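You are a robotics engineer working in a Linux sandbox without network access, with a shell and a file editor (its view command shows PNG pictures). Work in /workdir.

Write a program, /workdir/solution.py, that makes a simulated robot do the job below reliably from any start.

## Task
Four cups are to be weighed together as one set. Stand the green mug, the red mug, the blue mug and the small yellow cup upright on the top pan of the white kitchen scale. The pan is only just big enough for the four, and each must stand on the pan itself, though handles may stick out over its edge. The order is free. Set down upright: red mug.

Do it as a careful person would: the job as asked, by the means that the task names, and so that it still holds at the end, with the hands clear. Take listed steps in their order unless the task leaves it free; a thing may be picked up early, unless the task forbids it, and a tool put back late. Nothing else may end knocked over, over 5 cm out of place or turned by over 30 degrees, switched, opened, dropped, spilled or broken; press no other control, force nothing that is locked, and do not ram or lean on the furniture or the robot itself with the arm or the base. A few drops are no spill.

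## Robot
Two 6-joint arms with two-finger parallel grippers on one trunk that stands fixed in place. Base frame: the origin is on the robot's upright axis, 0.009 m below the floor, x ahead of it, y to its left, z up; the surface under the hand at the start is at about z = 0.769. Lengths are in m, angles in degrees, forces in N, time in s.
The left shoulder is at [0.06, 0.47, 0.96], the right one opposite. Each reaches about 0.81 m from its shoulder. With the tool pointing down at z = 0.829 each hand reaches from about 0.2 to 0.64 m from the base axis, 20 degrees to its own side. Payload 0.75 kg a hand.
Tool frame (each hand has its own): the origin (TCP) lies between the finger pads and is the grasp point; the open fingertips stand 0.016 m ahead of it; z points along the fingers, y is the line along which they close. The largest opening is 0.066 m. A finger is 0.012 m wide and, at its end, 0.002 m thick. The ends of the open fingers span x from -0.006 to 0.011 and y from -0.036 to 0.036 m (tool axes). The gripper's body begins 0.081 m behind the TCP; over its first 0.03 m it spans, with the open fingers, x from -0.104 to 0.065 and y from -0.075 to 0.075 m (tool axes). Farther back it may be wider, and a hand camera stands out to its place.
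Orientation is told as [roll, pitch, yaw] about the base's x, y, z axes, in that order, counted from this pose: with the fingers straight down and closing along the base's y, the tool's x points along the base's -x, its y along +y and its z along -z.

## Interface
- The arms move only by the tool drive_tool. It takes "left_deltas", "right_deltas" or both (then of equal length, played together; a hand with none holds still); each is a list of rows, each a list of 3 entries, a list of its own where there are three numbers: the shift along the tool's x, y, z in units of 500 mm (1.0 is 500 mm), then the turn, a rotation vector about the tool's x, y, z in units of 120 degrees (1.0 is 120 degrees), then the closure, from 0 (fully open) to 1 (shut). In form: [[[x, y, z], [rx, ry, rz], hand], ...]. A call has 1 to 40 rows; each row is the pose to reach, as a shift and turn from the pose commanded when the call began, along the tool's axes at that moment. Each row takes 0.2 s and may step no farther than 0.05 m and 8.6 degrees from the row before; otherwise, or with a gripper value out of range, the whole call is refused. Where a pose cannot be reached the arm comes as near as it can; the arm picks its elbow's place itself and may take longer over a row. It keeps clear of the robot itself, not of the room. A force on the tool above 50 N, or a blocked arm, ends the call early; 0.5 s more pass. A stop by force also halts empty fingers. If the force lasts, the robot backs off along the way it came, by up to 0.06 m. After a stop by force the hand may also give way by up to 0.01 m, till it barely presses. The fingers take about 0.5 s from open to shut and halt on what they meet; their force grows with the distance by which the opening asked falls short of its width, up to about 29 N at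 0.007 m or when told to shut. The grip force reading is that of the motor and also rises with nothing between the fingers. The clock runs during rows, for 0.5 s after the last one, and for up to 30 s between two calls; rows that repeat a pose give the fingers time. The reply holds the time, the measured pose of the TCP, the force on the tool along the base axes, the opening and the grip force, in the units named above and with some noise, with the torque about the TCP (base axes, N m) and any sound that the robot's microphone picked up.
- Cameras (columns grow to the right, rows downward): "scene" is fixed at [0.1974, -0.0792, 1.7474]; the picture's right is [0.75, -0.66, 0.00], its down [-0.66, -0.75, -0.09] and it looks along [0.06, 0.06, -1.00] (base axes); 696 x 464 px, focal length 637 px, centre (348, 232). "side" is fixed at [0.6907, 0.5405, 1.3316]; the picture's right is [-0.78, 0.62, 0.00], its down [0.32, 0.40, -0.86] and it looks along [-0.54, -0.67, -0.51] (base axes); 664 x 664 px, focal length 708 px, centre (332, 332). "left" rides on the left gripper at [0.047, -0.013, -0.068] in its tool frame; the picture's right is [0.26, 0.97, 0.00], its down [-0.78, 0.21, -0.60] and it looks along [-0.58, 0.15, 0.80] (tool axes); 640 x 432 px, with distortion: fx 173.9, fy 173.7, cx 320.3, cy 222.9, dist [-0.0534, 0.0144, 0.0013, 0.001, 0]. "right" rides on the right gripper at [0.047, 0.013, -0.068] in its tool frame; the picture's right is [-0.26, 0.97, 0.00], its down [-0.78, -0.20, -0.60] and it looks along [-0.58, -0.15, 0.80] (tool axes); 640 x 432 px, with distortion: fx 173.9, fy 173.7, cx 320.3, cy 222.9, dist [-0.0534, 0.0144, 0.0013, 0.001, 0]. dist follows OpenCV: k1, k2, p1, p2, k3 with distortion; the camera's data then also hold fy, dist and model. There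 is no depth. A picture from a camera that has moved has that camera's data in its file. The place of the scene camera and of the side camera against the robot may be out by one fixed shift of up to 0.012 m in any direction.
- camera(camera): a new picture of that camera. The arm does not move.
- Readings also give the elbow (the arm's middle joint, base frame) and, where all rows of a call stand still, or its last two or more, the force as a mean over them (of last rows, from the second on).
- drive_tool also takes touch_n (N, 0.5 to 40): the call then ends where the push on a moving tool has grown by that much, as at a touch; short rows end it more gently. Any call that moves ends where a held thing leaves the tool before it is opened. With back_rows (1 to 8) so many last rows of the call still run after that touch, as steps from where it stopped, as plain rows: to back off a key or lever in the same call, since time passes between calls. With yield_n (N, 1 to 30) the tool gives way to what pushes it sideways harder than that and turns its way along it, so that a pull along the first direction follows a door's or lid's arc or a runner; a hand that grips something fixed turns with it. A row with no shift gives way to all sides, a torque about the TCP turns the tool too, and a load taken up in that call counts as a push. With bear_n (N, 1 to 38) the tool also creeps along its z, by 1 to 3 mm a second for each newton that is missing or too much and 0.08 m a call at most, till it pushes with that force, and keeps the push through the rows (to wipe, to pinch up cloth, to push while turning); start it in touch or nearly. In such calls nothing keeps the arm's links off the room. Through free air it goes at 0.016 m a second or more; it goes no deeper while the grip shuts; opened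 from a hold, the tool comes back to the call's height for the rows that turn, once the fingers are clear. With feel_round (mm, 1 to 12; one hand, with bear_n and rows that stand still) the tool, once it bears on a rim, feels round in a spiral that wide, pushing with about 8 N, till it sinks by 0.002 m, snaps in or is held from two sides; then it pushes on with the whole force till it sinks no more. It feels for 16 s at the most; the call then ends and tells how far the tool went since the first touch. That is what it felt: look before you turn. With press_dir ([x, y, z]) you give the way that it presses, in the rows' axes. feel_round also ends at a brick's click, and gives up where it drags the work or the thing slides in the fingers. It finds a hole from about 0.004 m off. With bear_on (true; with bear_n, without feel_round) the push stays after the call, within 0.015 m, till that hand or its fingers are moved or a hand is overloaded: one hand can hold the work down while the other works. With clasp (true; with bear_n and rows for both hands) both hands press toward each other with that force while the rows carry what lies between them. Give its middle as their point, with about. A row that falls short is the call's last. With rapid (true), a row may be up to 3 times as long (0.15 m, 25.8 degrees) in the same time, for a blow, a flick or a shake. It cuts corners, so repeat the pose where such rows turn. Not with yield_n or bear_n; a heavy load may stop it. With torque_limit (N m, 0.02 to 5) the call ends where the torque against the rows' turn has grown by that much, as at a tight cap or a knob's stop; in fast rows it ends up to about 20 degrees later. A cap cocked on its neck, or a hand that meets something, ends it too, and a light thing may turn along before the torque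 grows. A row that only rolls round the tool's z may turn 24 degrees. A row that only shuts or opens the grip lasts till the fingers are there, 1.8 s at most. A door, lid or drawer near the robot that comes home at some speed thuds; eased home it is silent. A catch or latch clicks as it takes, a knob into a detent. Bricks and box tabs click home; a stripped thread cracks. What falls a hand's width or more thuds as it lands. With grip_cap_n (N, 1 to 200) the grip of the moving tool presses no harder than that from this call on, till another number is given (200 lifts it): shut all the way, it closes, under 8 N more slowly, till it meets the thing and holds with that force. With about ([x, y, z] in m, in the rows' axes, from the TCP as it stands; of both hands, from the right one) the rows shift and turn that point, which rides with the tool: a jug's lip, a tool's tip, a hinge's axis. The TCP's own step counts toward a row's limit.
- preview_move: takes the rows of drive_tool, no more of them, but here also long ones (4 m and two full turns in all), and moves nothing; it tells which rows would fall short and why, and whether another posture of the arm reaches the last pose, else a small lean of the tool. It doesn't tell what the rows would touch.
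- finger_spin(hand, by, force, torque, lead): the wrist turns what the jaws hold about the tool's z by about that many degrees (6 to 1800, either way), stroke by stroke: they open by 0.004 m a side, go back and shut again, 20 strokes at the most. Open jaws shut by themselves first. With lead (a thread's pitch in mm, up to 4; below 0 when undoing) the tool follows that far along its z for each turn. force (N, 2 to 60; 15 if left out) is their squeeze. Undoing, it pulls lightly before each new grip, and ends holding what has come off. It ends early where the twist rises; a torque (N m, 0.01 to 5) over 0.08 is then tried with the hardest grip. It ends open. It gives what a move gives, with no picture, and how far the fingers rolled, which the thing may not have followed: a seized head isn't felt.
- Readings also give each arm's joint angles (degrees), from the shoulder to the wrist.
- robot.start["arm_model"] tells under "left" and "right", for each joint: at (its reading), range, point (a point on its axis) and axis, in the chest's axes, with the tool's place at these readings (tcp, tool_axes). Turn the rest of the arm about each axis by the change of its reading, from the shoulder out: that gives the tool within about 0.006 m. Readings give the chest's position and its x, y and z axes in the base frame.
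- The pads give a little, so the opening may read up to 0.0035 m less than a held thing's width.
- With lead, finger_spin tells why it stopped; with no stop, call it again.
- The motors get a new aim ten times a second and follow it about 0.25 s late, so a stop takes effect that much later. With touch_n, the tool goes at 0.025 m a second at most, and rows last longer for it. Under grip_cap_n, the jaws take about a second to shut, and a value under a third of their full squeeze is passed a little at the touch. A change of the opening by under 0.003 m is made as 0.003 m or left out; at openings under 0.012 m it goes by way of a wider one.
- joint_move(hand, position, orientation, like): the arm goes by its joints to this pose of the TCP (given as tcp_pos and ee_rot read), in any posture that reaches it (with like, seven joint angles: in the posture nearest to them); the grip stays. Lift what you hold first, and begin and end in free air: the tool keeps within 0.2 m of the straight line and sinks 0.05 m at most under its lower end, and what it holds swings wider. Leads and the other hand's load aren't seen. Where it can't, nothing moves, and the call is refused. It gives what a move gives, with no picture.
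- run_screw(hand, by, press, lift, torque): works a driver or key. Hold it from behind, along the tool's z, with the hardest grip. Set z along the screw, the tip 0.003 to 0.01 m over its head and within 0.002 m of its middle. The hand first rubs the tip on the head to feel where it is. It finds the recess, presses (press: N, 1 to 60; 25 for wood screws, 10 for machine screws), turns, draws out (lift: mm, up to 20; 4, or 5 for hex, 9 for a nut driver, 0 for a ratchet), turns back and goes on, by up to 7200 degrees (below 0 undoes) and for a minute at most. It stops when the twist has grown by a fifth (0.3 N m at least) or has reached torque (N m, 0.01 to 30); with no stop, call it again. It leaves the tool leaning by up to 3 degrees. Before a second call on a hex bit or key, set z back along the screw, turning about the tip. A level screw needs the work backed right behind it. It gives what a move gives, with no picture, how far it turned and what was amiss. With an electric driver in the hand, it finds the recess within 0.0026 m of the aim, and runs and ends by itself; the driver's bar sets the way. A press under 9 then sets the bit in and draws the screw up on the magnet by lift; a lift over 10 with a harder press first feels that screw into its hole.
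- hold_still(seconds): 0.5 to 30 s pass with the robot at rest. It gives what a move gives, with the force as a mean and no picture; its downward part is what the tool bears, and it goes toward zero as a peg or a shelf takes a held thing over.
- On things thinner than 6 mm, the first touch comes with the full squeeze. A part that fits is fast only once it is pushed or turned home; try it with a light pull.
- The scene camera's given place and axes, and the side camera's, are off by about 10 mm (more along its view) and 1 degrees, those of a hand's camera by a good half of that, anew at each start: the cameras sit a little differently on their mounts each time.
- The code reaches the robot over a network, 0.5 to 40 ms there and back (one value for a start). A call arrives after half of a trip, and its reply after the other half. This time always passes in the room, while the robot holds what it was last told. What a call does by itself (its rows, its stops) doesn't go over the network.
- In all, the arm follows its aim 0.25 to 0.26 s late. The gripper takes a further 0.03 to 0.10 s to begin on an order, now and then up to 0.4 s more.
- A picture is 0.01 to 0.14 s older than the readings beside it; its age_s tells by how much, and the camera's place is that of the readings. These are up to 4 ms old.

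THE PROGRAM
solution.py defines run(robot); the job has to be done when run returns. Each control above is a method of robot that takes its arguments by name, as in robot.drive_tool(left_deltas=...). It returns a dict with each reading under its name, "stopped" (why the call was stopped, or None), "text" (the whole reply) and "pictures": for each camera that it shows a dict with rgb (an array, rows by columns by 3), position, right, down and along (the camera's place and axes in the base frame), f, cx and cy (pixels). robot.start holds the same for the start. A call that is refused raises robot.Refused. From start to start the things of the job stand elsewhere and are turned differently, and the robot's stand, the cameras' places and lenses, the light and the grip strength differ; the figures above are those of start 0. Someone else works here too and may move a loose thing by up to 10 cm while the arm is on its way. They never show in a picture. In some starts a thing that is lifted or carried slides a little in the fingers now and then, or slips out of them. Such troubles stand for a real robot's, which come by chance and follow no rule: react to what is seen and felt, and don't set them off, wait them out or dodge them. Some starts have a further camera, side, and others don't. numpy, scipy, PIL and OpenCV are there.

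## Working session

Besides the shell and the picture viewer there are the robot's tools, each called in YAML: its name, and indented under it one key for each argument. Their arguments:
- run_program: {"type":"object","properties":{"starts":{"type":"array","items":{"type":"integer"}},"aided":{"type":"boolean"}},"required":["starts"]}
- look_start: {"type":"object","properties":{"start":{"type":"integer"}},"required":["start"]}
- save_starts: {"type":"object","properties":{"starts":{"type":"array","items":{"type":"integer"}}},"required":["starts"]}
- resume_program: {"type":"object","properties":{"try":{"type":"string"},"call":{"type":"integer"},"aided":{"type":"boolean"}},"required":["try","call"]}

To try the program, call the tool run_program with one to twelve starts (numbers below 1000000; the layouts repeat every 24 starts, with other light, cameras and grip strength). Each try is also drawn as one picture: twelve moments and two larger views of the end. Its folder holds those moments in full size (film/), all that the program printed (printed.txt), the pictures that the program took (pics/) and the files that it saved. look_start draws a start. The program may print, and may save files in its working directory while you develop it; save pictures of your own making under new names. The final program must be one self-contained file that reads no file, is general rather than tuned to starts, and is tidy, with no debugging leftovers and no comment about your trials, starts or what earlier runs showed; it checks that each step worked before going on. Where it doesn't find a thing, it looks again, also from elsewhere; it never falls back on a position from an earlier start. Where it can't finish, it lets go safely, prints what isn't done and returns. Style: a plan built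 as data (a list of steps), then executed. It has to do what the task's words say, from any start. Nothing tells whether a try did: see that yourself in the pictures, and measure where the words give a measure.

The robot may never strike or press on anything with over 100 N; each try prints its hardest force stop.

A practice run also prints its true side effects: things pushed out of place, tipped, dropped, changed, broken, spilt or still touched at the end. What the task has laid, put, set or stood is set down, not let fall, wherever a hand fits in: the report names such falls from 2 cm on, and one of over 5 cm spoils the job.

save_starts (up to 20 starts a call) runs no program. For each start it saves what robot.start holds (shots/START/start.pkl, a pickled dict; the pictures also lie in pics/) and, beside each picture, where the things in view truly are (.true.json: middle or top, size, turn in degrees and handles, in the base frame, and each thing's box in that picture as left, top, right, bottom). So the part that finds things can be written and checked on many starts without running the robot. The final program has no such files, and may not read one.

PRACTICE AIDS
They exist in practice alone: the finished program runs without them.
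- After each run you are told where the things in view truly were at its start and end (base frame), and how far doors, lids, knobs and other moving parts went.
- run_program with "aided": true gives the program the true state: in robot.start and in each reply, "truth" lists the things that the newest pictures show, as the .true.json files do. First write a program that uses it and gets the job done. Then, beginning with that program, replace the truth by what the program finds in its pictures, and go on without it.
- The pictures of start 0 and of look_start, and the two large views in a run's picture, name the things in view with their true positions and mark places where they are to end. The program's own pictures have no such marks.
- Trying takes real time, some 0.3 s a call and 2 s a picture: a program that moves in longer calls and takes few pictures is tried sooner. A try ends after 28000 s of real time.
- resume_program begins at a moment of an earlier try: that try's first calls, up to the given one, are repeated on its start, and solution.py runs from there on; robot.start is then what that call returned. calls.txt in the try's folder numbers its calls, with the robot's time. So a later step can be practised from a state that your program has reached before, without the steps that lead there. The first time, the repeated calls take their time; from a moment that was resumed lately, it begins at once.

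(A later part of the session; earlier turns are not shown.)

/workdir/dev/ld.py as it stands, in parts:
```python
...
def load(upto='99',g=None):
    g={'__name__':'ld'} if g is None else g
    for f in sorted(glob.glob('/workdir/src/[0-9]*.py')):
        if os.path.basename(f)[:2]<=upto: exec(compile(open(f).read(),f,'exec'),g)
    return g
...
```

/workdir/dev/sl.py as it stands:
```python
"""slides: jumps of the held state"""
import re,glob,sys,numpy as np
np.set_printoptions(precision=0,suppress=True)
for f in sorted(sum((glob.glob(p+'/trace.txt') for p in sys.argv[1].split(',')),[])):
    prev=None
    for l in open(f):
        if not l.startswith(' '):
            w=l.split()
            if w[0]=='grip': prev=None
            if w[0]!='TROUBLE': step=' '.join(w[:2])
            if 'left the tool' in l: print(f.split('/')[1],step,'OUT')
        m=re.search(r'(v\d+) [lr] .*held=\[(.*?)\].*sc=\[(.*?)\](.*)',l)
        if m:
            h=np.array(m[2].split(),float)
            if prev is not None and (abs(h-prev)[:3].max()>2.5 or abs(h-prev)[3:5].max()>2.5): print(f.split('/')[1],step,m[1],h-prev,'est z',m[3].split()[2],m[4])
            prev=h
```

run_program:
  starts: [33,36,48,49,50,51,52,53,54,55,56,57]
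  aided: true

```text
start 33: the program ran to its end; ended at 235 s after 132 calls; force stops 0; side effects: none; picture: runs/014_start33/film.png
truly, at the start (base frame, m): weighing cup middle [0.334, -0.113, 0.785], turned -85.0 degrees; kitchen scale pan top [0.493, -0.151, 0.781], turned 5.0 degrees; rinsing mug middle [0.347, -0.289, 0.807], turned -83.0 degrees; mug middle [0.362, -0.42, 0.807], turned -85.0 degrees; mug middle [0.319, 0.054, 0.807], turned 95.0 degrees; kitchen scale middle [0.495, -0.169, 0.772], turned 5.0 degrees; cutting mat middle [0.628, -0.146, 0.761], turned -85.0 degrees; kitchen scale tare button middle [0.557, -0.249, 0.782], slid to -0.0 (shut 0.0, open 0.002); white bowl middle [0.686, -0.015, 0.793], turned -85.0 degrees; plastic lump middle [0.652, -0.125, 0.768]; ceramic tile middle [0.68, -0.543, 0.763], turned -80.0 degrees; green bowl middle [0.68, -0.272, 0.793], turned -85.0 degrees; probe thermometer middle [0.626, -0.779, 0.768], turned -85.0 degrees; checked tea towel middle [0.642, 0.28, 0.771], its own corners [[0.521, 0.353, 0.763], [0.519, 0.343, 0.769], [0.514, 0.336, 0.775], [0.531, 0.357, 0.778]], 26% lying open
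truly, at the end (base frame, m): weighing cup middle [0.447, -0.112, 0.806], turned -111.0 degrees; kitchen scale pan top [0.493, -0.151, 0.781], turned 5.0 degrees; rinsing mug middle [0.453, -0.212, 0.828], turned -103.0 degrees; mug middle [0.553, -0.201, 0.828], turned -40.0 degrees; mug middle [0.544, -0.09, 0.828], turned 48.0 degrees
truly, parts that move: kitchen scale tare button slides from 0 (shut) to 2 (open) mm: -0 at the start, -0 to -0 on the way, -0 at the end
All four cups stand on the pan.

start 36: the program ran to its end; ended at 271 s after 139 calls; force stops 0; side effects: none; picture: runs/014_start36/film.png
truly, at the start (base frame, m): weighing cup middle [0.297, 0.11, 0.791], turned 176.0 degrees; kitchen scale pan top [0.451, 0.017, 0.787], turned -3.0 degrees; rinsing mug middle [0.29, -0.08, 0.813], turned -93.0 degrees; mug middle [0.282, -0.23, 0.813], turned -93.0 degrees; mug middle [0.303, 0.246, 0.813], turned -3.0 degrees; kitchen scale middle [0.45, -0.001, 0.778], turned -3.0 degrees; kitchen scale tare button middle [0.5, -0.09, 0.788], slid to -0.0 (shut 0.0, open 0.002); cutting mat middle [0.585, 0.002, 0.767], turned -93.0 degrees; plastic lump middle [0.612, 0.02, 0.774]; white bowl middle [0.661, 0.123, 0.799], turned -93.0 degrees; green bowl middle [0.618, -0.13, 0.799], turned -93.0 degrees
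truly, at the end (base frame, m): weighing cup middle [0.413, 0.058, 0.812], turned -174.0 degrees; kitchen scale pan top [0.451, 0.017, 0.787], turned -3.0 degrees; rinsing mug middle [0.396, -0.036, 0.834], turned -122.0 degrees; mug middle [0.501, -0.042, 0.834], turned -47.0 degrees; mug middle [0.508, 0.067, 0.834], turned 44.0 degrees; probe thermometer middle [0.491, -0.624, 0.774], turned -93.0 degrees; heat gun middle [0.564, -0.67, 0.795], turned 87.0 degrees
truly, parts that move: kitchen scale tare button slides from 0 (shut) to 2 (open) mm: -0 at the start, -0 to -0 on the way, -0 at the end; heat gun switch slides from 0 (shut) to 10 (open) mm: 0 at the start, 0 to 0 on the way, 0 at the end
Planning anew: the yellow cup has been moved
All four cups stand on the pan.

start 48: the program ran to its end; ended at 233 s after 127 calls; force stops 0; side effects: none; picture: runs/014_start48/film.png
truly, at the start (base frame, m): weighing cup middle [0.325, -0.025, 0.794], turned 3.0 degrees; kitchen scale pan top [0.487, -0.036, 0.79], turned 5.0 degrees; rinsing mug middle [0.342, -0.155, 0.817], turned -85.0 degrees; mug middle [0.355, -0.304, 0.817], turned -85.0 degrees; mug middle [0.314, 0.17, 0.817], turned 95.0 degrees; kitchen scale middle [0.489, -0.054, 0.781], turned 5.0 degrees; kitchen scale tare button middle [0.551, -0.134, 0.791], slid to -0.0 (shut 0.0, open 0.002); cutting mat middle [0.622, -0.032, 0.771], turned -85.0 degrees; plastic lump middle [0.646, -0.011, 0.777]; white bowl middle [0.681, 0.099, 0.803], turned -85.0 degrees; green bowl middle [0.674, -0.158, 0.803], turned -85.0 degrees; ceramic tile middle [0.672, -0.429, 0.773], turned -80.0 degrees; ball-ended modelling tool middle [0.738, -0.273, 0.777], turned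 23.0 degrees
truly, at the end (base frame, m): weighing cup middle [0.443, 0.002, 0.815], turned 8.0 degrees; kitchen scale pan top [0.487, -0.036, 0.79], turned 5.0 degrees; rinsing mug middle [0.439, -0.095, 0.838], turned -129.0 degrees; mug middle [0.546, -0.084, 0.838], turned -41.0 degrees; mug middle [0.535, 0.025, 0.838], turned 63.0 degrees
truly, parts that move: kitchen scale tare button slides from 0 (shut) to 2 (open) mm: -0 at the start, -0 to -0 on the way, -0 at the end
All four cups stand on the pan.

start 49: the program ran to its end; ended at 254 s after 128 calls; force stops 0; side effects: none; picture: runs/014_start49/film.png
truly, at the start (base frame, m): weighing cup middle [0.534, -0.442, 0.784], turned 41.0 degrees; kitchen scale pan top [0.573, -0.628, 0.78], turned -49.0 degrees; rinsing mug middle [0.391, -0.581, 0.807], turned -139.0 degrees; mug middle [0.278, -0.68, 0.807], turned -139.0 degrees; mug middle [0.637, -0.367, 0.807], turned 41.0 degrees
truly, at the end (base frame, m): weighing cup middle [0.577, -0.57, 0.805], turned 21.0 degrees; kitchen scale pan top [0.573, -0.628, 0.78], turned -49.0 degrees; rinsing mug middle [0.502, -0.632, 0.828], turned -153.0 degrees; mug middle [0.569, -0.706, 0.828], turned -94.0 degrees; mug middle [0.649, -0.634, 0.828], turned -3.0 degrees
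truly, parts that move: kitchen scale tare button slides from 0 (shut) to 2 (open) mm: -0 at the start, -0 to -0 on the way, -0 at the end; thermometer button slides from 0 (shut) to 2 (open) mm: -0 at the start, -0 to -0 on the way, -0 at the end
Planning anew: the right hand does not see the red cup
All four cups stand on the pan.

start 50: the program ran to its end; ended at 226 s after 126 calls; force stops 0; side effects: none; picture: runs/014_start50/film.png
truly, at the start (base frame, m): weighing cup middle [0.279, 0.026, 0.777], turned -83.0 degrees; kitchen scale pan top [0.439, -0.007, 0.773], turned 7.0 degrees; rinsing mug middle [0.268, -0.11, 0.799], turned -82.0 degrees; mug middle [0.316, -0.279, 0.799], turned -83.0 degrees; mug middle [0.253, 0.171, 0.799], turned -173.0 degrees; kitchen scale middle [0.441, -0.024, 0.764], turned 7.0 degrees; white bowl middle [0.628, 0.134, 0.785], turned -83.0 degrees; plastic lump middle [0.597, 0.024, 0.76]; cutting mat middle [0.574, 0.002, 0.753], turned -83.0 degrees; kitchen scale tare button middle [0.506, -0.103, 0.774], slid to -0.0 (shut 0.0, open 0.002); plastic roller middle [0.73, 0.187, 0.768], turned -92.0 degrees; checked tea towel middle [0.575, 0.429, 0.763], its own corners [[0.452, 0.498, 0.755], [0.451, 0.488, 0.761], [0.446, 0.481, 0.766], [0.462, 0.502, 0.77]], 26% lying open; green bowl middle [0.629, -0.122, 0.785], turned -83.0 degrees
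truly, at the end (base frame, m): weighing cup middle [0.477, 0.039, 0.798], turned -103.0 degrees; kitchen scale pan top [0.439, -0.007, 0.773], turned 7.0 degrees; rinsing mug middle [0.389, -0.066, 0.82], turned -132.0 degrees; mug middle [0.5, -0.054, 0.82], turned -37.0 degrees; mug middle [0.379, 0.041, 0.82], turned 143.0 degrees
truly, parts that move: kitchen scale tare button slides from 0 (shut) to 2 (open) mm: -0 at the start, -0 to -0 on the way, -0 at the end
All four cups stand on the pan.

start 51: the program ran to its end; ended at 295 s after 166 calls; force stops 0; side effects: none; picture: runs/014_start51/film.png
truly, at the start (base frame, m): weighing cup middle [0.266, 0.03, 0.779], turned -84.0 degrees; kitchen scale pan top [0.426, -0.004, 0.775], turned 6.0 degrees; rinsing mug middle [0.292, -0.134, 0.801], turned -83.0 degrees; mug middle [0.3, -0.276, 0.801], turned -84.0 degrees; mug middle [0.247, 0.197, 0.801], turned 96.0 degrees; kitchen scale tare button middle [0.492, -0.101, 0.776], slid to -0.0 (shut 0.0, open 0.002); kitchen scale middle [0.428, -0.022, 0.766], turned 6.0 degrees; green bowl middle [0.615, -0.121, 0.787], turned -84.0 degrees; white bowl middle [0.615, 0.135, 0.787], turned -84.0 degrees; cutting mat middle [0.561, 0.003, 0.755], turned -84.0 degrees; plastic lump middle [0.584, 0.025, 0.762]; ceramic tile middle [0.62, -0.392, 0.757], turned -79.0 degrees; ball-ended modelling tool middle [0.682, -0.234, 0.761], turned 24.0 degrees
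truly, at the end (base frame, m): weighing cup middle [0.38, 0.033, 0.8], turned -62.0 degrees; kitchen scale pan top [0.426, -0.004, 0.775], turned 6.0 degrees; rinsing mug middle [0.378, -0.063, 0.822], turned -126.0 degrees; mug middle [0.483, -0.053, 0.822], turned -54.0 degrees; mug middle [0.473, 0.056, 0.822], turned 50.0 degrees; spoon middle [0.503, 0.646, 0.762], turned -3.0 degrees; slotted spoon middle [0.583, 0.585, 0.765], turned 11.0 degrees; probe thermometer middle [0.572, -0.629, 0.762], turned -84.0 degrees
truly, parts that move: kitchen scale tare button slides from 0 (shut) to 2 (open) mm: -0 at the start, -0 to -0 on the way, -0 at the end; thermometer button slides from 0 (shut) to 2 (open) mm: -0 at the start, -0 to -0 on the way, -0 at the end
Planning anew: the green cup has slid in the fingers
Planning anew: the blue cup has been moved
All four cups stand on the pan.

start 52: the program ran to its end; ended at 252 s after 127 calls; force stops 0; side effects: none; picture: runs/014_start52/film.png
truly, at the start (base frame, m): weighing cup middle [0.283, 0.016, 0.787], turned -89.0 degrees; kitchen scale pan top [0.439, -0.032, 0.783], turned 1.0 degrees; rinsing mug middle [0.286, -0.142, 0.809], turned -89.0 degrees; mug middle [0.263, -0.334, 0.809], turned -88.0 degrees; mug middle [0.262, 0.163, 0.809], turned -87.0 degrees; kitchen scale tare button middle [0.496, -0.135, 0.784], slid to -0.0 (shut 0.0, open 0.002); kitchen scale middle [0.439, -0.05, 0.774], turned 1.0 degrees; green bowl middle [0.617, -0.166, 0.795], turned -89.0 degrees; ceramic tile middle [0.598, -0.437, 0.765], turned -84.0 degrees; ball-ended modelling tool middle [0.674, -0.285, 0.769], turned 19.0 degrees; cutting mat middle [0.574, -0.037, 0.763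], turned -89.0 degrees; plastic lump middle [0.599, -0.018, 0.77]; probe thermometer middle [0.528, -0.668, 0.77], turned -89.0 degrees; wooden modelling stick middle [0.736, -0.164, 0.769], turned -65.0 degrees
truly, at the end (base frame, m): weighing cup middle [0.397, 0.007, 0.808], turned -147.0 degrees; kitchen scale pan top [0.439, -0.032, 0.783], turned 1.0 degrees; rinsing mug middle [0.385, -0.088, 0.83], turned -132.0 degrees; mug middle [0.49, -0.089, 0.83], turned -61.0 degrees; mug middle [0.495, 0.02, 0.83], turned 28.0 degrees; probe thermometer middle [0.528, -0.668, 0.77], turned -89.0 degrees; heat gun middle [0.604, -0.709, 0.791], turned 91.0 degrees; spoon middle [0.574, 0.608, 0.771], turned -8.0 degrees
truly, parts that move: kitchen scale tare button slides from 0 (shut) to 2 (open) mm: -0 at the start, -0 to -0 on the way, -0 at the end; thermometer button slides from 0 (shut) to 2 (open) mm: -0 at the start, -0 to -0 on the way, -0 at the end; heat gun switch slides from 0 (shut) to 10 (open) mm: 0 at the start, 0 to 0 on the way, 0 at the end
Planning anew: the red cup has been moved
All four cups stand on the pan.

start 53: the program ran to its end; ended at 269 s after 151 calls; force stops 0; side effects: none; picture: runs/014_start53/film.png
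truly, at the start (base frame, m): weighing cup middle [0.241, -0.047, 0.777], turned -97.0 degrees; kitchen scale pan top [0.389, -0.116, 0.773], turned -7.0 degrees; rinsing mug middle [0.223, -0.204, 0.799], turned -97.0 degrees; mug middle [0.226, -0.356, 0.799], turned -98.0 degrees; mug middle [0.26, 0.12, 0.799], turned 83.0 degrees; kitchen scale middle [0.387, -0.134, 0.764], turned -7.0 degrees; kitchen scale tare button middle [0.432, -0.226, 0.774], slid to -0.0 (shut 0.0, open 0.002); green bowl middle [0.548, -0.273, 0.785], turned -97.0 degrees; cutting mat middle [0.523, -0.14, 0.753], turned -97.0 degrees; plastic lump middle [0.55, -0.124, 0.76]; ball-ended modelling tool middle [0.588, -0.399, 0.759], turned 12.0 degrees; ceramic tile middle [0.492, -0.539, 0.755], turned -92.0 degrees; white bowl middle [0.606, -0.023, 0.785], turned -97.0 degrees; wooden modelling stick middle [0.667, -0.287, 0.759], turned -73.0 degrees; thermometer button middle [0.401, -0.673, 0.768], slid to -0.0 (shut 0.0, open 0.002)
truly, at the end (base frame, m): weighing cup middle [0.354, -0.071, 0.798], turned -57.0 degrees; kitchen scale pan top [0.389, -0.116, 0.773], turned -7.0 degrees; rinsing mug middle [0.335, -0.168, 0.82], turned -117.0 degrees; mug middle [0.439, -0.175, 0.82], turned -49.0 degrees; mug middle [0.447, -0.065, 0.82], turned 46.0 degrees; thermometer button middle [0.401, -0.673, 0.768], slid to -0.0 (shut 0.0, open 0.002); probe thermometer middle [0.392, -0.758, 0.76], turned -97.0 degrees; heat gun middle [0.461, -0.809, 0.781], turned 83.0 degrees; ceramic tile middle [0.492, -0.539, 0.755], turned -92.0 degrees
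truly, parts that move: kitchen scale tare button slides from 0 (shut) to 2 (open) mm: -0 at the start, -0 to -0 on the way, -0 at the end; thermometer button slides from 0 (shut) to 2 (open) mm: -0 at the start, -0 to -0 on the way, -0 at the end; heat gun switch slides from 0 (shut) to 10 (open) mm: 0 at the start, 0 to 0 on the way, 0 at the end
Planning anew: the blue cup has slid in the fingers
All four cups stand on the pan.

start 54: the program ran to its end; ended at 230 s after 121 calls; force stops 0; side effects: none; picture: runs/014_start54/film.png
truly, at the start (base frame, m): weighing cup middle [0.311, -0.085, 0.79], turned -89.0 degrees; kitchen scale pan top [0.475, -0.088, 0.785], turned 2.0 degrees; rinsing mug middle [0.323, -0.198, 0.812], turned -88.0 degrees; mug middle [0.328, -0.348, 0.812], turned -88.0 degrees; mug middle [0.313, 0.127, 0.812], turned 92.0 degrees; kitchen scale middle [0.476, -0.106, 0.776], turned 2.0 degrees; kitchen scale tare button middle [0.533, -0.19, 0.786], slid to -0.0 (shut 0.0, open 0.002); cutting mat middle [0.61, -0.091, 0.766], turned -88.0 degrees; plastic lump middle [0.635, -0.072, 0.772]; white bowl middle [0.676, 0.036, 0.798], turned -88.0 degrees; green bowl middle [0.654, -0.22, 0.798], turned -88.0 degrees; ceramic tile middle [0.638, -0.491, 0.768], turned -83.0 degrees; ball-ended modelling tool middle [0.712, -0.338, 0.772], turned 20.0 degrees
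truly, at the end (base frame, m): weighing cup middle [0.432, -0.047, 0.811], turned -72.0 degrees; kitchen scale pan top [0.475, -0.088, 0.785], turned 2.0 degrees; rinsing mug middle [0.422, -0.142, 0.833], turned -134.0 degrees; mug middle [0.53, -0.14, 0.833], turned -46.0 degrees; mug middle [0.527, -0.031, 0.833], turned 47.0 degrees; probe thermometer middle [0.57, -0.723, 0.772], turned -88.0 degrees
truly, parts that move: kitchen scale tare button slides from 0 (shut) to 2 (open) mm: -0 at the start, -0 to -0 on the way, -0 at the end; thermometer button slides from 0 (shut) to 2 (open) mm: -0 at the start, -0 to -0 on the way, -0 at the end
All four cups stand on the pan.

start 55: the program ran to its end; ended at 227 s after 123 calls; force stops 0; side effects: none; picture: runs/014_start55/film.png
truly, at the start (base frame, m): weighing cup middle [0.401, 0.576, 0.785], turned -40.0 degrees; kitchen scale pan top [0.54, 0.662, 0.78], turned 50.0 degrees; rinsing mug middle [0.522, 0.475, 0.807], turned -40.0 degrees; mug middle [0.638, 0.38, 0.807], turned -40.0 degrees; mug middle [0.259, 0.656, 0.807], turned -40.0 degrees
truly, at the end (base frame, m): weighing cup middle [0.536, 0.711, 0.806], turned -71.0 degrees; kitchen scale pan top [0.54, 0.662, 0.78], turned 50.0 degrees; rinsing mug middle [0.548, 0.586, 0.828], turned -84.0 degrees; mug middle [0.616, 0.672, 0.828], turned 6.0 degrees; mug middle [0.466, 0.645, 0.828], turned -147.0 degrees
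truly, parts that move: kitchen scale tare button slides from 0 (shut) to 2 (open) mm: -0 at the start, -0 to -0 on the way, -0 at the end; thermometer button slides from 0 (shut) to 2 (open) mm: -0 at the start, -0 to -0 on the way, -0 at the end
All four cups stand on the pan.

start 56: the program ran to its end; ended at 222 s after 123 calls; force stops 0; side effects: none; picture: runs/014_start56/film.png
truly, at the start (base frame, m): weighing cup middle [0.29, 0.135, 0.794], turned 1.0 degrees; kitchen scale pan top [0.458, 0.032, 0.789], turned 1.0 degrees; rinsing mug middle [0.304, -0.076, 0.816], turned -89.0 degrees; mug middle [0.306, -0.226, 0.816], turned -89.0 degrees; mug middle [0.3, 0.25, 0.816], turned 91.0 degrees; kitchen scale middle [0.458, 0.014, 0.78], turned 1.0 degrees; kitchen scale tare button middle [0.514, -0.071, 0.791], slid to -0.0 (shut 0.0, open 0.002); cutting mat middle [0.593, 0.026, 0.77], turned -89.0 degrees; green bowl middle [0.635, -0.104, 0.802], turned -89.0 degrees; plastic lump middle [0.618, 0.045, 0.777]; ball-ended modelling tool middle [0.691, -0.223, 0.776], turned 19.0 degrees; white bowl middle [0.661, 0.152, 0.802], turned -89.0 degrees; ceramic tile middle [0.614, -0.374, 0.772], turned -84.0 degrees
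truly, at the end (base frame, m): weighing cup middle [0.417, 0.073, 0.815], turned -12.0 degrees; kitchen scale pan top [0.458, 0.032, 0.789], turned 1.0 degrees; rinsing mug middle [0.408, -0.026, 0.837], turned -116.0 degrees; mug middle [0.511, -0.022, 0.837], turned -45.0 degrees; mug middle [0.511, 0.085, 0.837], turned 43.0 degrees; thermometer button middle [0.541, -0.519, 0.785], slid to -0.0 (shut 0.0, open 0.002); probe thermometer middle [0.542, -0.605, 0.776], turned -89.0 degrees; heat gun middle [0.617, -0.646, 0.798], turned 91.0 degrees
truly, parts that move: kitchen scale tare button slides from 0 (shut) to 2 (open) mm: -0 at the start, -0 to -0 on the way, -0 at the end; thermometer button slides from 0 (shut) to 2 (open) mm: -0 at the start, -0 to -0 on the way, -0 at the end
All four cups stand on the pan.

start 57: the program ran to its end; ended at 231 s after 124 calls; force stops 0; side effects: none; picture: runs/014_start57/film.png
truly, at the start (base frame, m): weighing cup middle [0.334, -0.113, 0.785], turned -85.0 degrees; kitchen scale pan top [0.493, -0.151, 0.781], turned 5.0 degrees; rinsing mug middle [0.347, -0.289, 0.807], turned -83.0 degrees; mug middle [0.362, -0.42, 0.807], turned -85.0 degrees; mug middle [0.319, 0.054, 0.807], turned 95.0 degrees; kitchen scale middle [0.495, -0.169, 0.772], turned 5.0 degrees; kitchen scale tare button middle [0.557, -0.249, 0.782], slid to -0.0 (shut 0.0, open 0.002); cutting mat middle [0.628, -0.146, 0.761], turned -85.0 degrees; plastic lump middle [0.652, -0.125, 0.768]; white bowl middle [0.686, -0.015, 0.793], turned -85.0 degrees; ceramic tile middle [0.68, -0.543, 0.763], turned -80.0 degrees
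truly, at the end (base frame, m): weighing cup middle [0.449, -0.113, 0.806], turned -112.0 degrees; kitchen scale pan top [0.493, -0.151, 0.781], turned 5.0 degrees; rinsing mug middle [0.448, -0.21, 0.828], turned -116.0 degrees; mug middle [0.552, -0.199, 0.828], turned -41.0 degrees; mug middle [0.543, -0.092, 0.828], turned 51.0 degrees
truly, parts that move: kitchen scale tare button slides from 0 (shut) to 2 (open) mm: -0 at the start, -0 to -0 on the way, -0 at the end
All four cups stand on the pan.
```

```bash
cd /workdir && export OMP_NUM_THREADS=1 && python3 dev/sm.py 'runs/014*'; python3 dev/sl.py 'runs/014*'; cp -r src dev/src_run014
```

```text
014_start33 64 looks (-42,43,0|0)w (-40,-40,0|0)r (43,-42,0|0)m (43,44,0|0)m op [5.6, 5.9, 6.3, 4.0] cost ['0.3', '0.3', '0.7', '0.0']
014_start36 66 looks (-40,39,0|0)w (-43,-40,0|0)r (40,-44,0|0)m (42,40,0|0)m op [4.4, 5.4, 3.4, 4.8] cost ['0.1', '0.6', '0.0', '0.3', '0.2']
014_start48 61 looks (-41,42,0|0)w (-40,-42,0|0)r (42,-40,0|0)m (44,41,0|0)m op [4.0, 5.9, 5.3, 4.0] cost ['0.0', '0.6', '0.1', '0.0']
014_start49 61 looks (-41,41,0|0)w (-39,-39,0|0)r (44,-41,0|0)m (42,40,0|0)m op [5.3, 3.9, 3.9, 5.3] cost ['0.0', '0.0', '0.2', '0.0', '0.6']
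014_start50 60 looks (43,41,0|0)w (-43,-41,0|0)r (42,-42,0|0)m (-41,42,0|0)m op [4.0, 3.6, 4.6, 4.0] cost ['0.1', '1.4', '0.1', '0.1']
014_start51 79 looks (-42,42,0|0)w (-42,-40,0|0)r (43,-39,0|0)m (40,42,0|0)m op [5.0, 5.1, 4.5, 5.0, 3.4] cost ['0.3', '0.2', '0.0', '0.1', '0.1', '1.4']
014_start52 60 looks (-41,40,0|0)w (-43,-42,0|0)r (42,-42,0|0)m (41,43,0|0)m op [5.0, 4.2, 5.4, 3.8] cost ['0.1', '0.2', '0.8', '0.1', '1.3']
014_start53 74 looks (-40,40,0|0)w (-41,-41,0|0)r (43,-40,0|0)m (41,43,0|0)m op [5.5, 4.2, 4.8, 5.3, 3.6] cost ['0.1', '0.1', '0.4', '0.4', '0.8']
014_start54 58 looks (-42,42,0|0)w (-42,-40,0|0)r (41,-41,0|0)m (41,42,0|0)m op [3.8, 5.3, 5.3, 4.2] cost ['0.1', '0.1', '0.1', '0.0']
014_start55 58 looks (35,35,0|0)w (-41,-42,0|0)r (44,-39,0|0)m (-43,40,0|0)m op [4.5, 2.8, 4.5, 3.9] cost ['0.1', '0.1', '0.1', '1.1']
014_start56 59 looks (-40,42,0|0)w (-43,-41,0|0)r (40,-42,0|0)m (41,40,0|0)m op [5.4, 4.5, 3.6, 4.8] cost ['0.2', '0.2', '0.1', '0.2']
014_start57 60 looks (-41,42,0|0)w (-41,-39,0|0)r (42,-40,0|0)m (42,41,0|0)m op [4.6, 5.1, 4.4, 4.2] cost ['0.1', '0.1', '0.2', '0.0']
014_start51 carry green v27 [ 4. -1. 30.  6. -1. -5.] est z -7.7  true=[-86.8 138.8 -19. ] 7
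014_start53 carry green v24 [ 1. -0.  0. -1. -3.  1.] est z 22.  true=[16.3 62.3 19. ] 3
014_start53 lift blue v38 [ 3. -0. 22. -3. -1.  2.] est z 6.8  true=[-158.   -88.5    1. ] 4
014_start53 carry blue v53 [-0. -0.  0. -0. -3. -0.] est z 26.5  true=[-69.7 -53.4  24. ] 3
014_start56 carry green v9 [-0. -0.  0.  1. -3.  0.] est z 27.5  true=[-55.4 140.8  21. ] 4
014_start57 carry red v11 [-0. -0.  0.  0. -3.  0.] est z 19.5  true=[ 42.3 -39.8  14. ] 4
014_start57 carry blue v39 [-1. -0.  1. -1. -3.  0.] est z 20.6  true=[-39.  -42.6  15. ] 3
```

```bash
cd /workdir && grep -n "approach yellow" -A48 runs/014_start55/trace.txt | cut -c1-250 | tail -42
```

```text
51-  v20 l [m44:1.0 r30:1.0 s15:0.8 y83:1.0] miss= dT=[0.  0.  0.3]
52-  v21 l [m22:0.5 r98:0.7 s30:1.0 y65:0.8] miss= dT=[ 0.2 -0.2  0.1] held=[-0.3  0.9 -0.9  3.1  1.2 -0.2] tilt=3.1 sc=[-155.3   50.4  -18.1] true=[-157.4   50.7  -23. ] 5
53-lift yellow 0 left 0.1
54-  mv l n6 dq=[ -1.   -7.2  -3.9 -13.3  10.6  16.1] miss=[0.0, 0.13, -0.22, -0.48, 0.15, 0.34] [ 0.3 -0.5 -0.3] op=0.0028 t=97.8
55-  v22 l [g34:1.0 m22:0.8 r95:1.0 s21:1.0 y66:1.0] miss= dT=[-0.3  0.9 -0.6] held=[-0.1  1.4 -0.7  4.2  0.3  0.1] tilt=1.1 sc=[-154.8   50.9   26.5] true=[-156.    50.6   25. ] 3
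56-carry yellow 0 left 0.1
57-  v23 s [b149:1.0 g164:0.8 m179:0.8 r145:0.9 s216:1.0 y110:0.7] miss= held=[-0.1  1.4 -0.7  4.2  0.3  0.1] tilt=1.1 sc=[-155.    50.8   26.6] true=[-156.    50.6   25. ] 3
58-  mv l n15 dq=[ 18.8  17.5 -28.4 -10.3  -2.2  35.9] miss=[0.13, 0.07, -0.0, -0.4, -0.02, 0.28] [-0.6  0.1 -0.9] op=0.0028 t=103.7
59-  v24 l [g18:1.0 m125:1.0 r55:1.0 s37:1.0 y66:1.0] miss= dT=[-0.8 -2.1 -0.2] held=[ 0.2  1.7 -0.5  5.1 -0.5  0.3] tilt=0.7 sc=[ 5.1 51.5 25.7] true=[ 4.6 52.1 25. ] 2
60-  mv l n16 dq=[  1.2   6.6 -10.3  -3.    3.4   4.5] miss=[0.05, -0.11, 0.23, 0.23, -0.28, -0.09] [-0.4  0.4  0.1] op=0.0028 t=108.1
61-  v25 l [m146:1.0 r46:0.7 s44:1.0 y66:1.0] miss= dT=[-0.2  0.3  0.3] held=[ 0.3  1.8 -0.3  5.4 -0.7  0.3] tilt=0.5 sc=[42.1 42.4 19.2] true=[41.3 42.5 19. ] 1
62-set_down yellow 0 left 0.1
63-  mv l n6 dq=[-0.1  1.4 -0.1  0.3 -0.7 -0.8] miss=[0.09, -0.04, -0.29, -0.28, -0.04, 0.46] [1.5 0.8 1.7] op=0.0028 t=110.5
64-  v26 l [m141:1.0 r36:0.6 s43:1.0 y66:1.0] miss= dT=[-0. -0.  0.] held=[ 0.3  1.8 -0.2  5.6 -0.7  0.3] tilt=0.4 sc=[43.1 40.5  9.9] true=[42.6 41.   9. ] 1
65-  mv l n2 dq=[-0.1  0.1  0.1  0.3  0.3 -0.5] miss=[0.15, -0.14, 0.18, -0.28, 0.07, 0.49] [-1.6  0.3 -0. ] op=0.0028 t=112.2
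66-  v27 l [m144:1.0 r32:0.6 s42:1.0 y66:1.0] miss= dT=[0.1 0.1 0.1] held=[ 0.4  1.9 -0.1  5.7 -0.7  0.2] tilt=0.2 sc=[40.5 43.   8. ] true=[40.7 43.3  8. ] 0
67-  mv l n5 dq=[ 0.   1.1  0.3  0.8 -1.3 -1. ] miss=[-0.1, -0.16, -0.12, 0.13, 0.1, -0.04] [ 1.1 -0.1  2.1] op=0.0028 t=114.3
68-  v28 l [m129:0.9 r29:0.7 s40:1.0 y66:1.0] miss= dT=[-0.4 -0.2  0.1] held=[ 0.4  1.9 -0.1  5.7 -0.7  0.2] tilt=0.0 sc=[40.9 41.9  0.5] true=[40.6 41.9  0. ] 0
69-release yellow 0 left 0.1
70-  v29 l [m133:0.8 r8:0.9 s43:1.0 y73:1.0] miss= dT=[-2.   3.4 -0.1]
71-  mv l n12 dq=[  0.  -10.2  -7.4  -6.8  16.   10.1] miss=[-0.0, -0.01, -0.29, -0.46, 0.39, 0.19] [ 0.3 -0.9  1. ] op=0.0398 t=119.5
72-  v30 l [g27:1.0 m298:0.9 r51:1.0 s52:1.0 y80:1.0] miss= dT=[-0.8  0.9  0. ]
73-check yellow 0 left 0.1
74-survey
75-  mv l n23 dq=[ 78.  -37.2  11.5 -25.1  41.1  71.9] miss=[-0.19, -0.24, 0.34, 0.0, 0.21, 0.01] [ 1.3 -2.1 -0.6] op=0.0398 t=125.3
76-  v31 s [b149:1.0 g164:1.0 m190:0.8 r145:1.0 s209:1.0 y80:0.9] miss=
77-approach blue 3 left 0.1
78-  mv l n36 dq=[-91.9  29.3  -1.4 -12.8 -29.   99.1] miss=[-0.05, -0.15, -0.09, -0.04, -0.22, 0.01] [ 1.3 -0.3  1.5] op=0.0398 t=135.0
79-  v32 l [b113:0.9 m180:1.0 s75:1.0] miss= dT=[ 0.   1.3 -0.3]
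80-  mv l n6 dq=[ 0.2  4.1  4.6 -1.7 -7.8  3.1] miss=[-0.01, -0.41, 0.38, 0.34, -0.24, -0.51] [-1.2  0.9  1. ] op=0.0398 t=138.5
81-  v33 l [b151:1.0 m146:1.0 s63:1.0] miss= dT=[ 0.5 -0.3  0.2]
82-grip blue 3 left 0.1
83-  mv l n7 dq=[-0.   6.   2.7 -1.8 -7.9  3.5] miss=[0.03, -0.03, -0.08, 0.02, 0.07, -0.05] [0.4 0.3 0.6] op=0.0398 t=141.1
84-  v34 l [b138:1.0 m83:1.0 s49:1.0] miss= dT=[ 0.3 -0.3  0.1]
85-  v35 l [b101:1.0 m63:1.0 s49:1.0] miss= dT=[-0.1 -0.1  0.1] held=[ 0.3 -0.9  0.5 -2.3 -0.1 -4.3] tilt=1.2 sc=[-152.1  -86.5  -20.6] true=[-153.3  -85.9  -21. ] 1
86-lift blue 3 left 0.1
87-  mv l n6 dq=[-0.2 -4.3 -4.2  2.4  9.  -4. ] miss=[0.05, 0.04, 0.26, -0.2, -0.41, 0.06] [-0.1 -0.1 -1.4] op=0.0045 t=145.0
88-  v36 l [b101:1.0 m108:1.0 s61:1.0] miss= dT=[-0.4  0.4  0.1] held=[ 0.6 -0.8  0.5 -1.7 -0.3 -4.5] tilt=0.7 sc=[-152.8  -85.4   25.1] true=[-152.2  -86.1   25. ] 1
89-carry blue 3 left 0.1
90-  v37 s [b148:0.8 g164:1.0 m189:0.7 r146:1.0 s207:1.0 y79:0.9] miss= held=[ 0.6 -0.9  0.5 -1.7 -0.3 -4.5] tilt=0.7 sc=[-152.8  -85.5   25.1] true=[-152.2  -86.1   25. ] 1
91-  mv l n13 dq=[ 10.3  15.2 -25.8   8.1  20.9  47.1] miss=[0.14, -0.15, 0.07, 0.14, -0.17, 0.14] [-0.1  1.7  0.7] op=0.0045 t=150.2
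92-  v38 l [b101:0.9 g91:1.0 m111:1.0 s74:1.0] miss= dT=[ 0.2 -0.   0.6] held=[ 0.6 -0.9  0.5 -1.5 -0.5 -4.2] tilt=0.2 sc=[-70.1 -52.7  28.3] true=[-69.6 -53.1  28. ] 0
```

```bash
cd /workdir && cat > dev/tk.py <<'E'
"""track of a true thing in the pan frame: tk.py run name"""
import glob,sys,pickle,numpy as np
sc=None
for f in sorted(glob.glob(sys.argv[1]+'/v*.pkl')):
    tr=pickle.load(open(f,'rb'))['truth'] or []
    for t in tr:
        if t['name']=='kitchen scale pan': sc=t
    out=[]
    for t in tr:
        if sys.argv[2] in t['name'] and sc:
            a=np.radians(t['yaw']); p=np.array(t['centre'][:2])-(0.018*np.array([np.cos(a),np.sin(a)]) if 'mug' in t['name'] else 0)-sc['top'][:2]
            a=np.radians(sc['yaw']); out.append(f"({1e3*(p[0]*np.cos(a)+p[1]*np.sin(a)):.0f},{1e3*(-p[0]*np.sin(a)+p[1]*np.cos(a)):.0f},{1e3*(t['foot_top_z'][0]-sc['top'][2]):.0f}|{t['tilt']},{t['yaw']})")
    print(f[-8:-4],*out)
E
python3 dev/tk.py runs/014_start55 weighing | sed -n 27,60p; sed -n 92,140p runs/014_start55/trace.txt | cut -c1-230
```

```text
v027 (41,43,8|0,-49.0)
v028 (41,42,0|0,-49.0)
v029 (35,35,0|0,-71.0)
v030 (35,35,0|0,-71.0)
v031 (35,35,0|0,-71.0)
v032 (35,35,0|0,-71.0)
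v033 (35,35,0|0,-71.0)
v034 (35,35,0|0,-71.0)
v035 (35,35,0|0,-71.0)
v036 (35,35,0|0,-71.0)
v037 (35,35,0|0,-71.0)
v038 (35,35,0|0,-71.0)
v039 (35,35,0|0,-71.0)
v040 (35,35,0|0,-71.0)
v041 (35,35,0|0,-71.0)
v042 (35,35,0|0,-71.0)
v043 (35,35,0|0,-71.0)
v044 (35,35,0|0,-71.0)
v045 (35,35,0|0,-71.0)
v046 (35,35,0|0,-71.0)
v047 (35,35,0|0,-71.0)
v048 (35,35,0|0,-71.0)
v049 (35,35,0|0,-71.0)
v050 (35,35,0|0,-71.0)
v051 (35,35,0|0,-71.0)
v052 (35,35,0|0,-71.0)
v053 (35,35,0|0,-71.0)
v054 (35,35,0|0,-71.0)
v055 (35,35,0|0,-71.0)
v056 (35,35,0|0,-71.0)
v057 (35,35,0|0,-71.0)
v058 (35,35,0|0,-71.0)
  v38 l [b101:0.9 g91:1.0 m111:1.0 s74:1.0] miss= dT=[ 0.2 -0.   0.6] held=[ 0.6 -0.9  0.5 -1.5 -0.5 -4.2] tilt=0.2 sc=[-70.1 -52.7  28.3] true=[-69.6 -53.1  28. ] 0
  mv l n15 dq=[ 2.4  6.1 -9.   2.   4.3  7.9] miss=[0.16, -0.08, 0.08, 0.09, -0.06, 0.11] [-0.6  1.5  0.3] op=0.0045 t=154.4
  v39 l [b77:1.0 g114:0.9 m125:1.0 r50:1.0 s55:1.0 y33:1.0] miss= dT=[ 0.4 -0.4 -0.7] held=[ 0.5 -0.8  0.1 -1.2 -0.5 -4.6] tilt=0.4 sc=[-40.9 -40.2  19. ] true=[-40.7 -40.4  19. ] 0
set_down blue 3 left 0.1
  mv l n6 dq=[-0.1  0.5  1.2 -0.2 -2.   0.6] miss=[0.06, 0.05, -0.39, 0.07, 0.25, -0.16] [0.7 1.1 1.4] op=0.0045 t=156.8
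  v40 l [b73:1.0 g100:0.9 m99:1.0 r49:1.0 s53:1.0 y33:1.0] miss= dT=[-0.1 -0.1  0.1] held=[ 0.4 -0.8 -0.  -1.2 -0.6 -4.5] tilt=0.1 sc=[-40.7 -41.    9.7] true=[-39.8 -41.4   9. ] 0
  mv l n6 dq=[-0.   0.8  0.8 -0.  -1.6  0.2] miss=[-0.09, -0.21, -0.12, -0.01, 0.23, 0.04] [ 0.4 -0.7  2.4] op=0.0045 t=159.2
  v41 l [b70:1.0 g79:1.0 m78:1.0 r44:1.0 s49:1.0 y32:1.0] miss= dT=[-0.1  0.1  0.3] held=[ 0.4 -0.9 -0.1 -1.1 -0.6 -4.5] tilt=0.0 sc=[-41.4 -41.6   0.8] true=[-40.6 -42.    0. ] 0
release blue 3 left 0.1
  v42 l [b108:0.9 m74:1.0 r43:1.0 s37:1.0 y31:1.0] miss= dT=[ 0.1 -0.2 -0.4]
  mv l n9 dq=[ 0.  -4.3 -8.2  0.  12.4 -1.7] miss=[-0.18, -0.06, -0.23, 0.06, 0.12, -0.02] [ 0.9 -1.   1.6] op=0.0395 t=163.8
  v43 l [b109:1.0 g45:1.0 m237:1.0 r55:0.9 s72:1.0 y35:1.0] miss= dT=[0.1 0.5 0. ]
check blue 3 left 0.1
survey
  mv l n45 dq=[  79.3  -52.2   38.7    4.6    2.3 -155.8] miss=[-0.19, -0.19, 0.02, 0.4, 0.17, -0.14] [-0.3 -1.2  0.8] op=0.0395 t=175.9
  v44 s [b154:0.9 g164:1.0 m190:0.8 r128:0.9 s198:1.0 y81:1.0] miss=
approach green 2 left 1.1
  mv l n22 dq=[-48.2  -7.6  39.7 -12.3 -40.5  69.5] miss=[0.42, 0.01, -0.21, 0.01, 0.3, 0.42] [-1.   1.3  0.9] op=0.0395 t=181.6
  v45 l [b159:1.0 g105:0.8 m113:1.0 r74:1.0 s82:1.0 y28:1.0] miss= dT=[-1.4 -2.9 -1.5]
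  mv l n6 dq=[ -0.2   6.4   5.9  -2.9 -12.5   4.2] miss=[-0.02, -0.01, 0.19, 0.02, -0.19, 0.26] [-0.4 -0.5 -0.8] op=0.0395 t=185.1
  v46 l [b168:1.0 g135:0.9 m99:1.0 r66:1.0 s86:1.0 y28:1.0] miss= dT=[ 0.1 -0.3 -1. ]
grip green 2 left 1.1
  mv l n6 dq=[  0.2  10.2   4.   -6.4 -13.    8. ] miss=[0.37, 0.13, -0.14, 0.16, -0.03, 0.04] [-0.8  1.9 -0.1] op=0.0395 t=187.6
  v47 l [b166:0.9 g123:0.9 m22:1.0 r66:0.8 s59:1.0 y27:1.0] miss= dT=[ 0.7 -0.6  0.2]
  v48 l [g99:1.0 m38:1.0] miss= dT=[-0.   0.1  0.1] held=[ 0.3 -0.1  0.1 -2.8 -0.1 -3.4] tilt=1.9 sc=[-183.9  233.8  -19.7] true=[-185.8  232.8  -21. ] 2
lift green 2 left 1.1
  mv l n6 dq=[ 0.9 -7.7 -5.5  5.6 14.3 -7. ] miss=[0.01, 0.06, 0.25, -0.08, -0.03, -0.24] [-0.8 -1.4 -1.3] op=0.0039 t=191.6
  v49 l [g99:1.0 m23:1.0] miss= dT=[-0.1  0.3  0. ] held=[ 0.3 -0.1  0.  -2.8 -0.3 -3.4] tilt=0.4 sc=[-185.9  233.8   25.5] true=[-186.4  233.6   26. ] 0
carry green 2 left 1.1
  v50 s [b154:0.9 g166:0.8 m193:0.8 r128:0.9 s198:1.0 y79:0.9] miss= held=[ 0.3 -0.1  0.  -2.8 -0.3 -3.4] tilt=0.4 sc=[-185.8  233.7   25.5] true=[-186.4  233.6   26. ] 0
  mv l n19 dq=[-11.9  22.  -25.8   4.5  16.4  49.2] miss=[-0.11, 0.09, -0.11, 0.26, 0.07, -0.08] [ 0.   0.2 -0.2] op=0.0039 t=197.6
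  v51 l [b15:1.0 g99:1.0 m85:0.9 r85:1.0 s54:1.0 y61:1.0] miss= dT=[0.3 1.3 0.5] held=[ 0.3 -0.2  0.  -2.7 -0.2 -3.5] tilt=0.7 sc=[-112.2  139.2   27.4] true=[-113.4  139.3   27. ] 0
  mv l n12 dq=[ -8.8  17.5 -26.7   6.3  14.4  26.1] miss=[0.19, 0.04, 0.08, 0.14, -0.31, 0.04] [-0.5  1.9 -0.9] op=0.0039 t=202.3
  v52 l [b89:0.9 g99:1.0 m69:1.0 r23:1.0 s17:1.0 y51:1.0] miss= dT=[0.1 1.2 0.4] held=[ 0.2 -0.2 -0.1 -2.5 -0.3 -3.6] tilt=0.1 sc=[-58.5  69.8  26.8] true=[-59.6  70.4  26. ] 0
  mv l n15 dq=[-3.   6.1 -8.6  0.8  3.   3. ] miss=[0.16, -0.14, -0.01, 0.07, 0.04, -0.03] [-0.6  1.3  1.1] op=0.0039 t=206.5
  v53 l [b74:0.8 g91:0.9 m91:1.0 r44:1.0 s39:1.0 y36:0.9] miss= dT=[-0.1 -0.1 -0.2] held=[ 0.2 -0.1 -0.  -2.5 -0.4 -3.5] tilt=0.1 sc=[-41.5  42.5  20. ] true=[-41.7  43.2  20. ] 0
set_down green 2 left 1.1
  mv l n6 dq=[-0.1  1.   0.7  0.  -1.7  0.2] miss=[0.01, -0.07, 0.05, 0.03, 0.16, 0.01] [-0.7 -0.2  0.5] op=0.0039 t=208.9
  v54 l [b70:0.8 g93:0.9 m84:1.0 r29:1.0 s38:1.0 y37:0.9] miss= dT=[0.2 0.  0. ] held=[ 0.3 -0.1 -0.  -2.7 -0.2 -3.6] tilt=0.1 sc=[-42.4  41.7   8.4] true=[-43.3  41.9   8. ] 0
  mv l n5 dq=[ 0.   0.9  0.6 -0.  -1.5  0.2] miss=[-0.13, -0.26, -0.03, 0.04, 0.03, -0.11] [ 0.8 -0.5  2.1] op=0.0039 t=211.1
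  v55 l [b74:0.8 g93:1.0 m85:1.0 r19:1.0 s38:1.0 y37:0.8] miss= dT=[-0.3 -0.2  0.2] held=[ 0.4 -0.   0.1 -2.8 -0.2 -3.5] tilt=0.3 sc=[-42.4  40.6   0.3] true=[-43.3  41.9   0. ] 0
release green 2 left 1.1
  v56 l [b58:0.8 g120:1.0 m78:1.0 r19:1.0 s37:1.0 y37:1.0] miss= dT=[ 0.  -0.3 -0.2]
  mv l n9 dq=[ 0.  -5.6 -7.1  0.2 12.6 -1.6] miss=[-0.1, -0.08, 0.06, 0.28, 0.0, 0.24] [-0.4  0.   0.3] op=0.04 t=215.7
  v57 l [b118:0.8 g100:0.9 m137:1.0 r72:0.9 s39:1.0 y39:1.0] miss= dT=[-0.2  0.8  0. ]
check green 2 left 1.1
survey
  mv l n43 dq=[  70.4  -42.8   22.5    3.5    8.2 -153.1] miss=[-0.16, -0.15, 0.17, 0.3, 0.18, -0.33] [-0.  -1.5 -0.2] op=0.04 t=227.0
  v58 s [b154:1.0 g124:0.9 m188:0.8 r128:0.9 s156:1.0 y70:0.9] miss=
```

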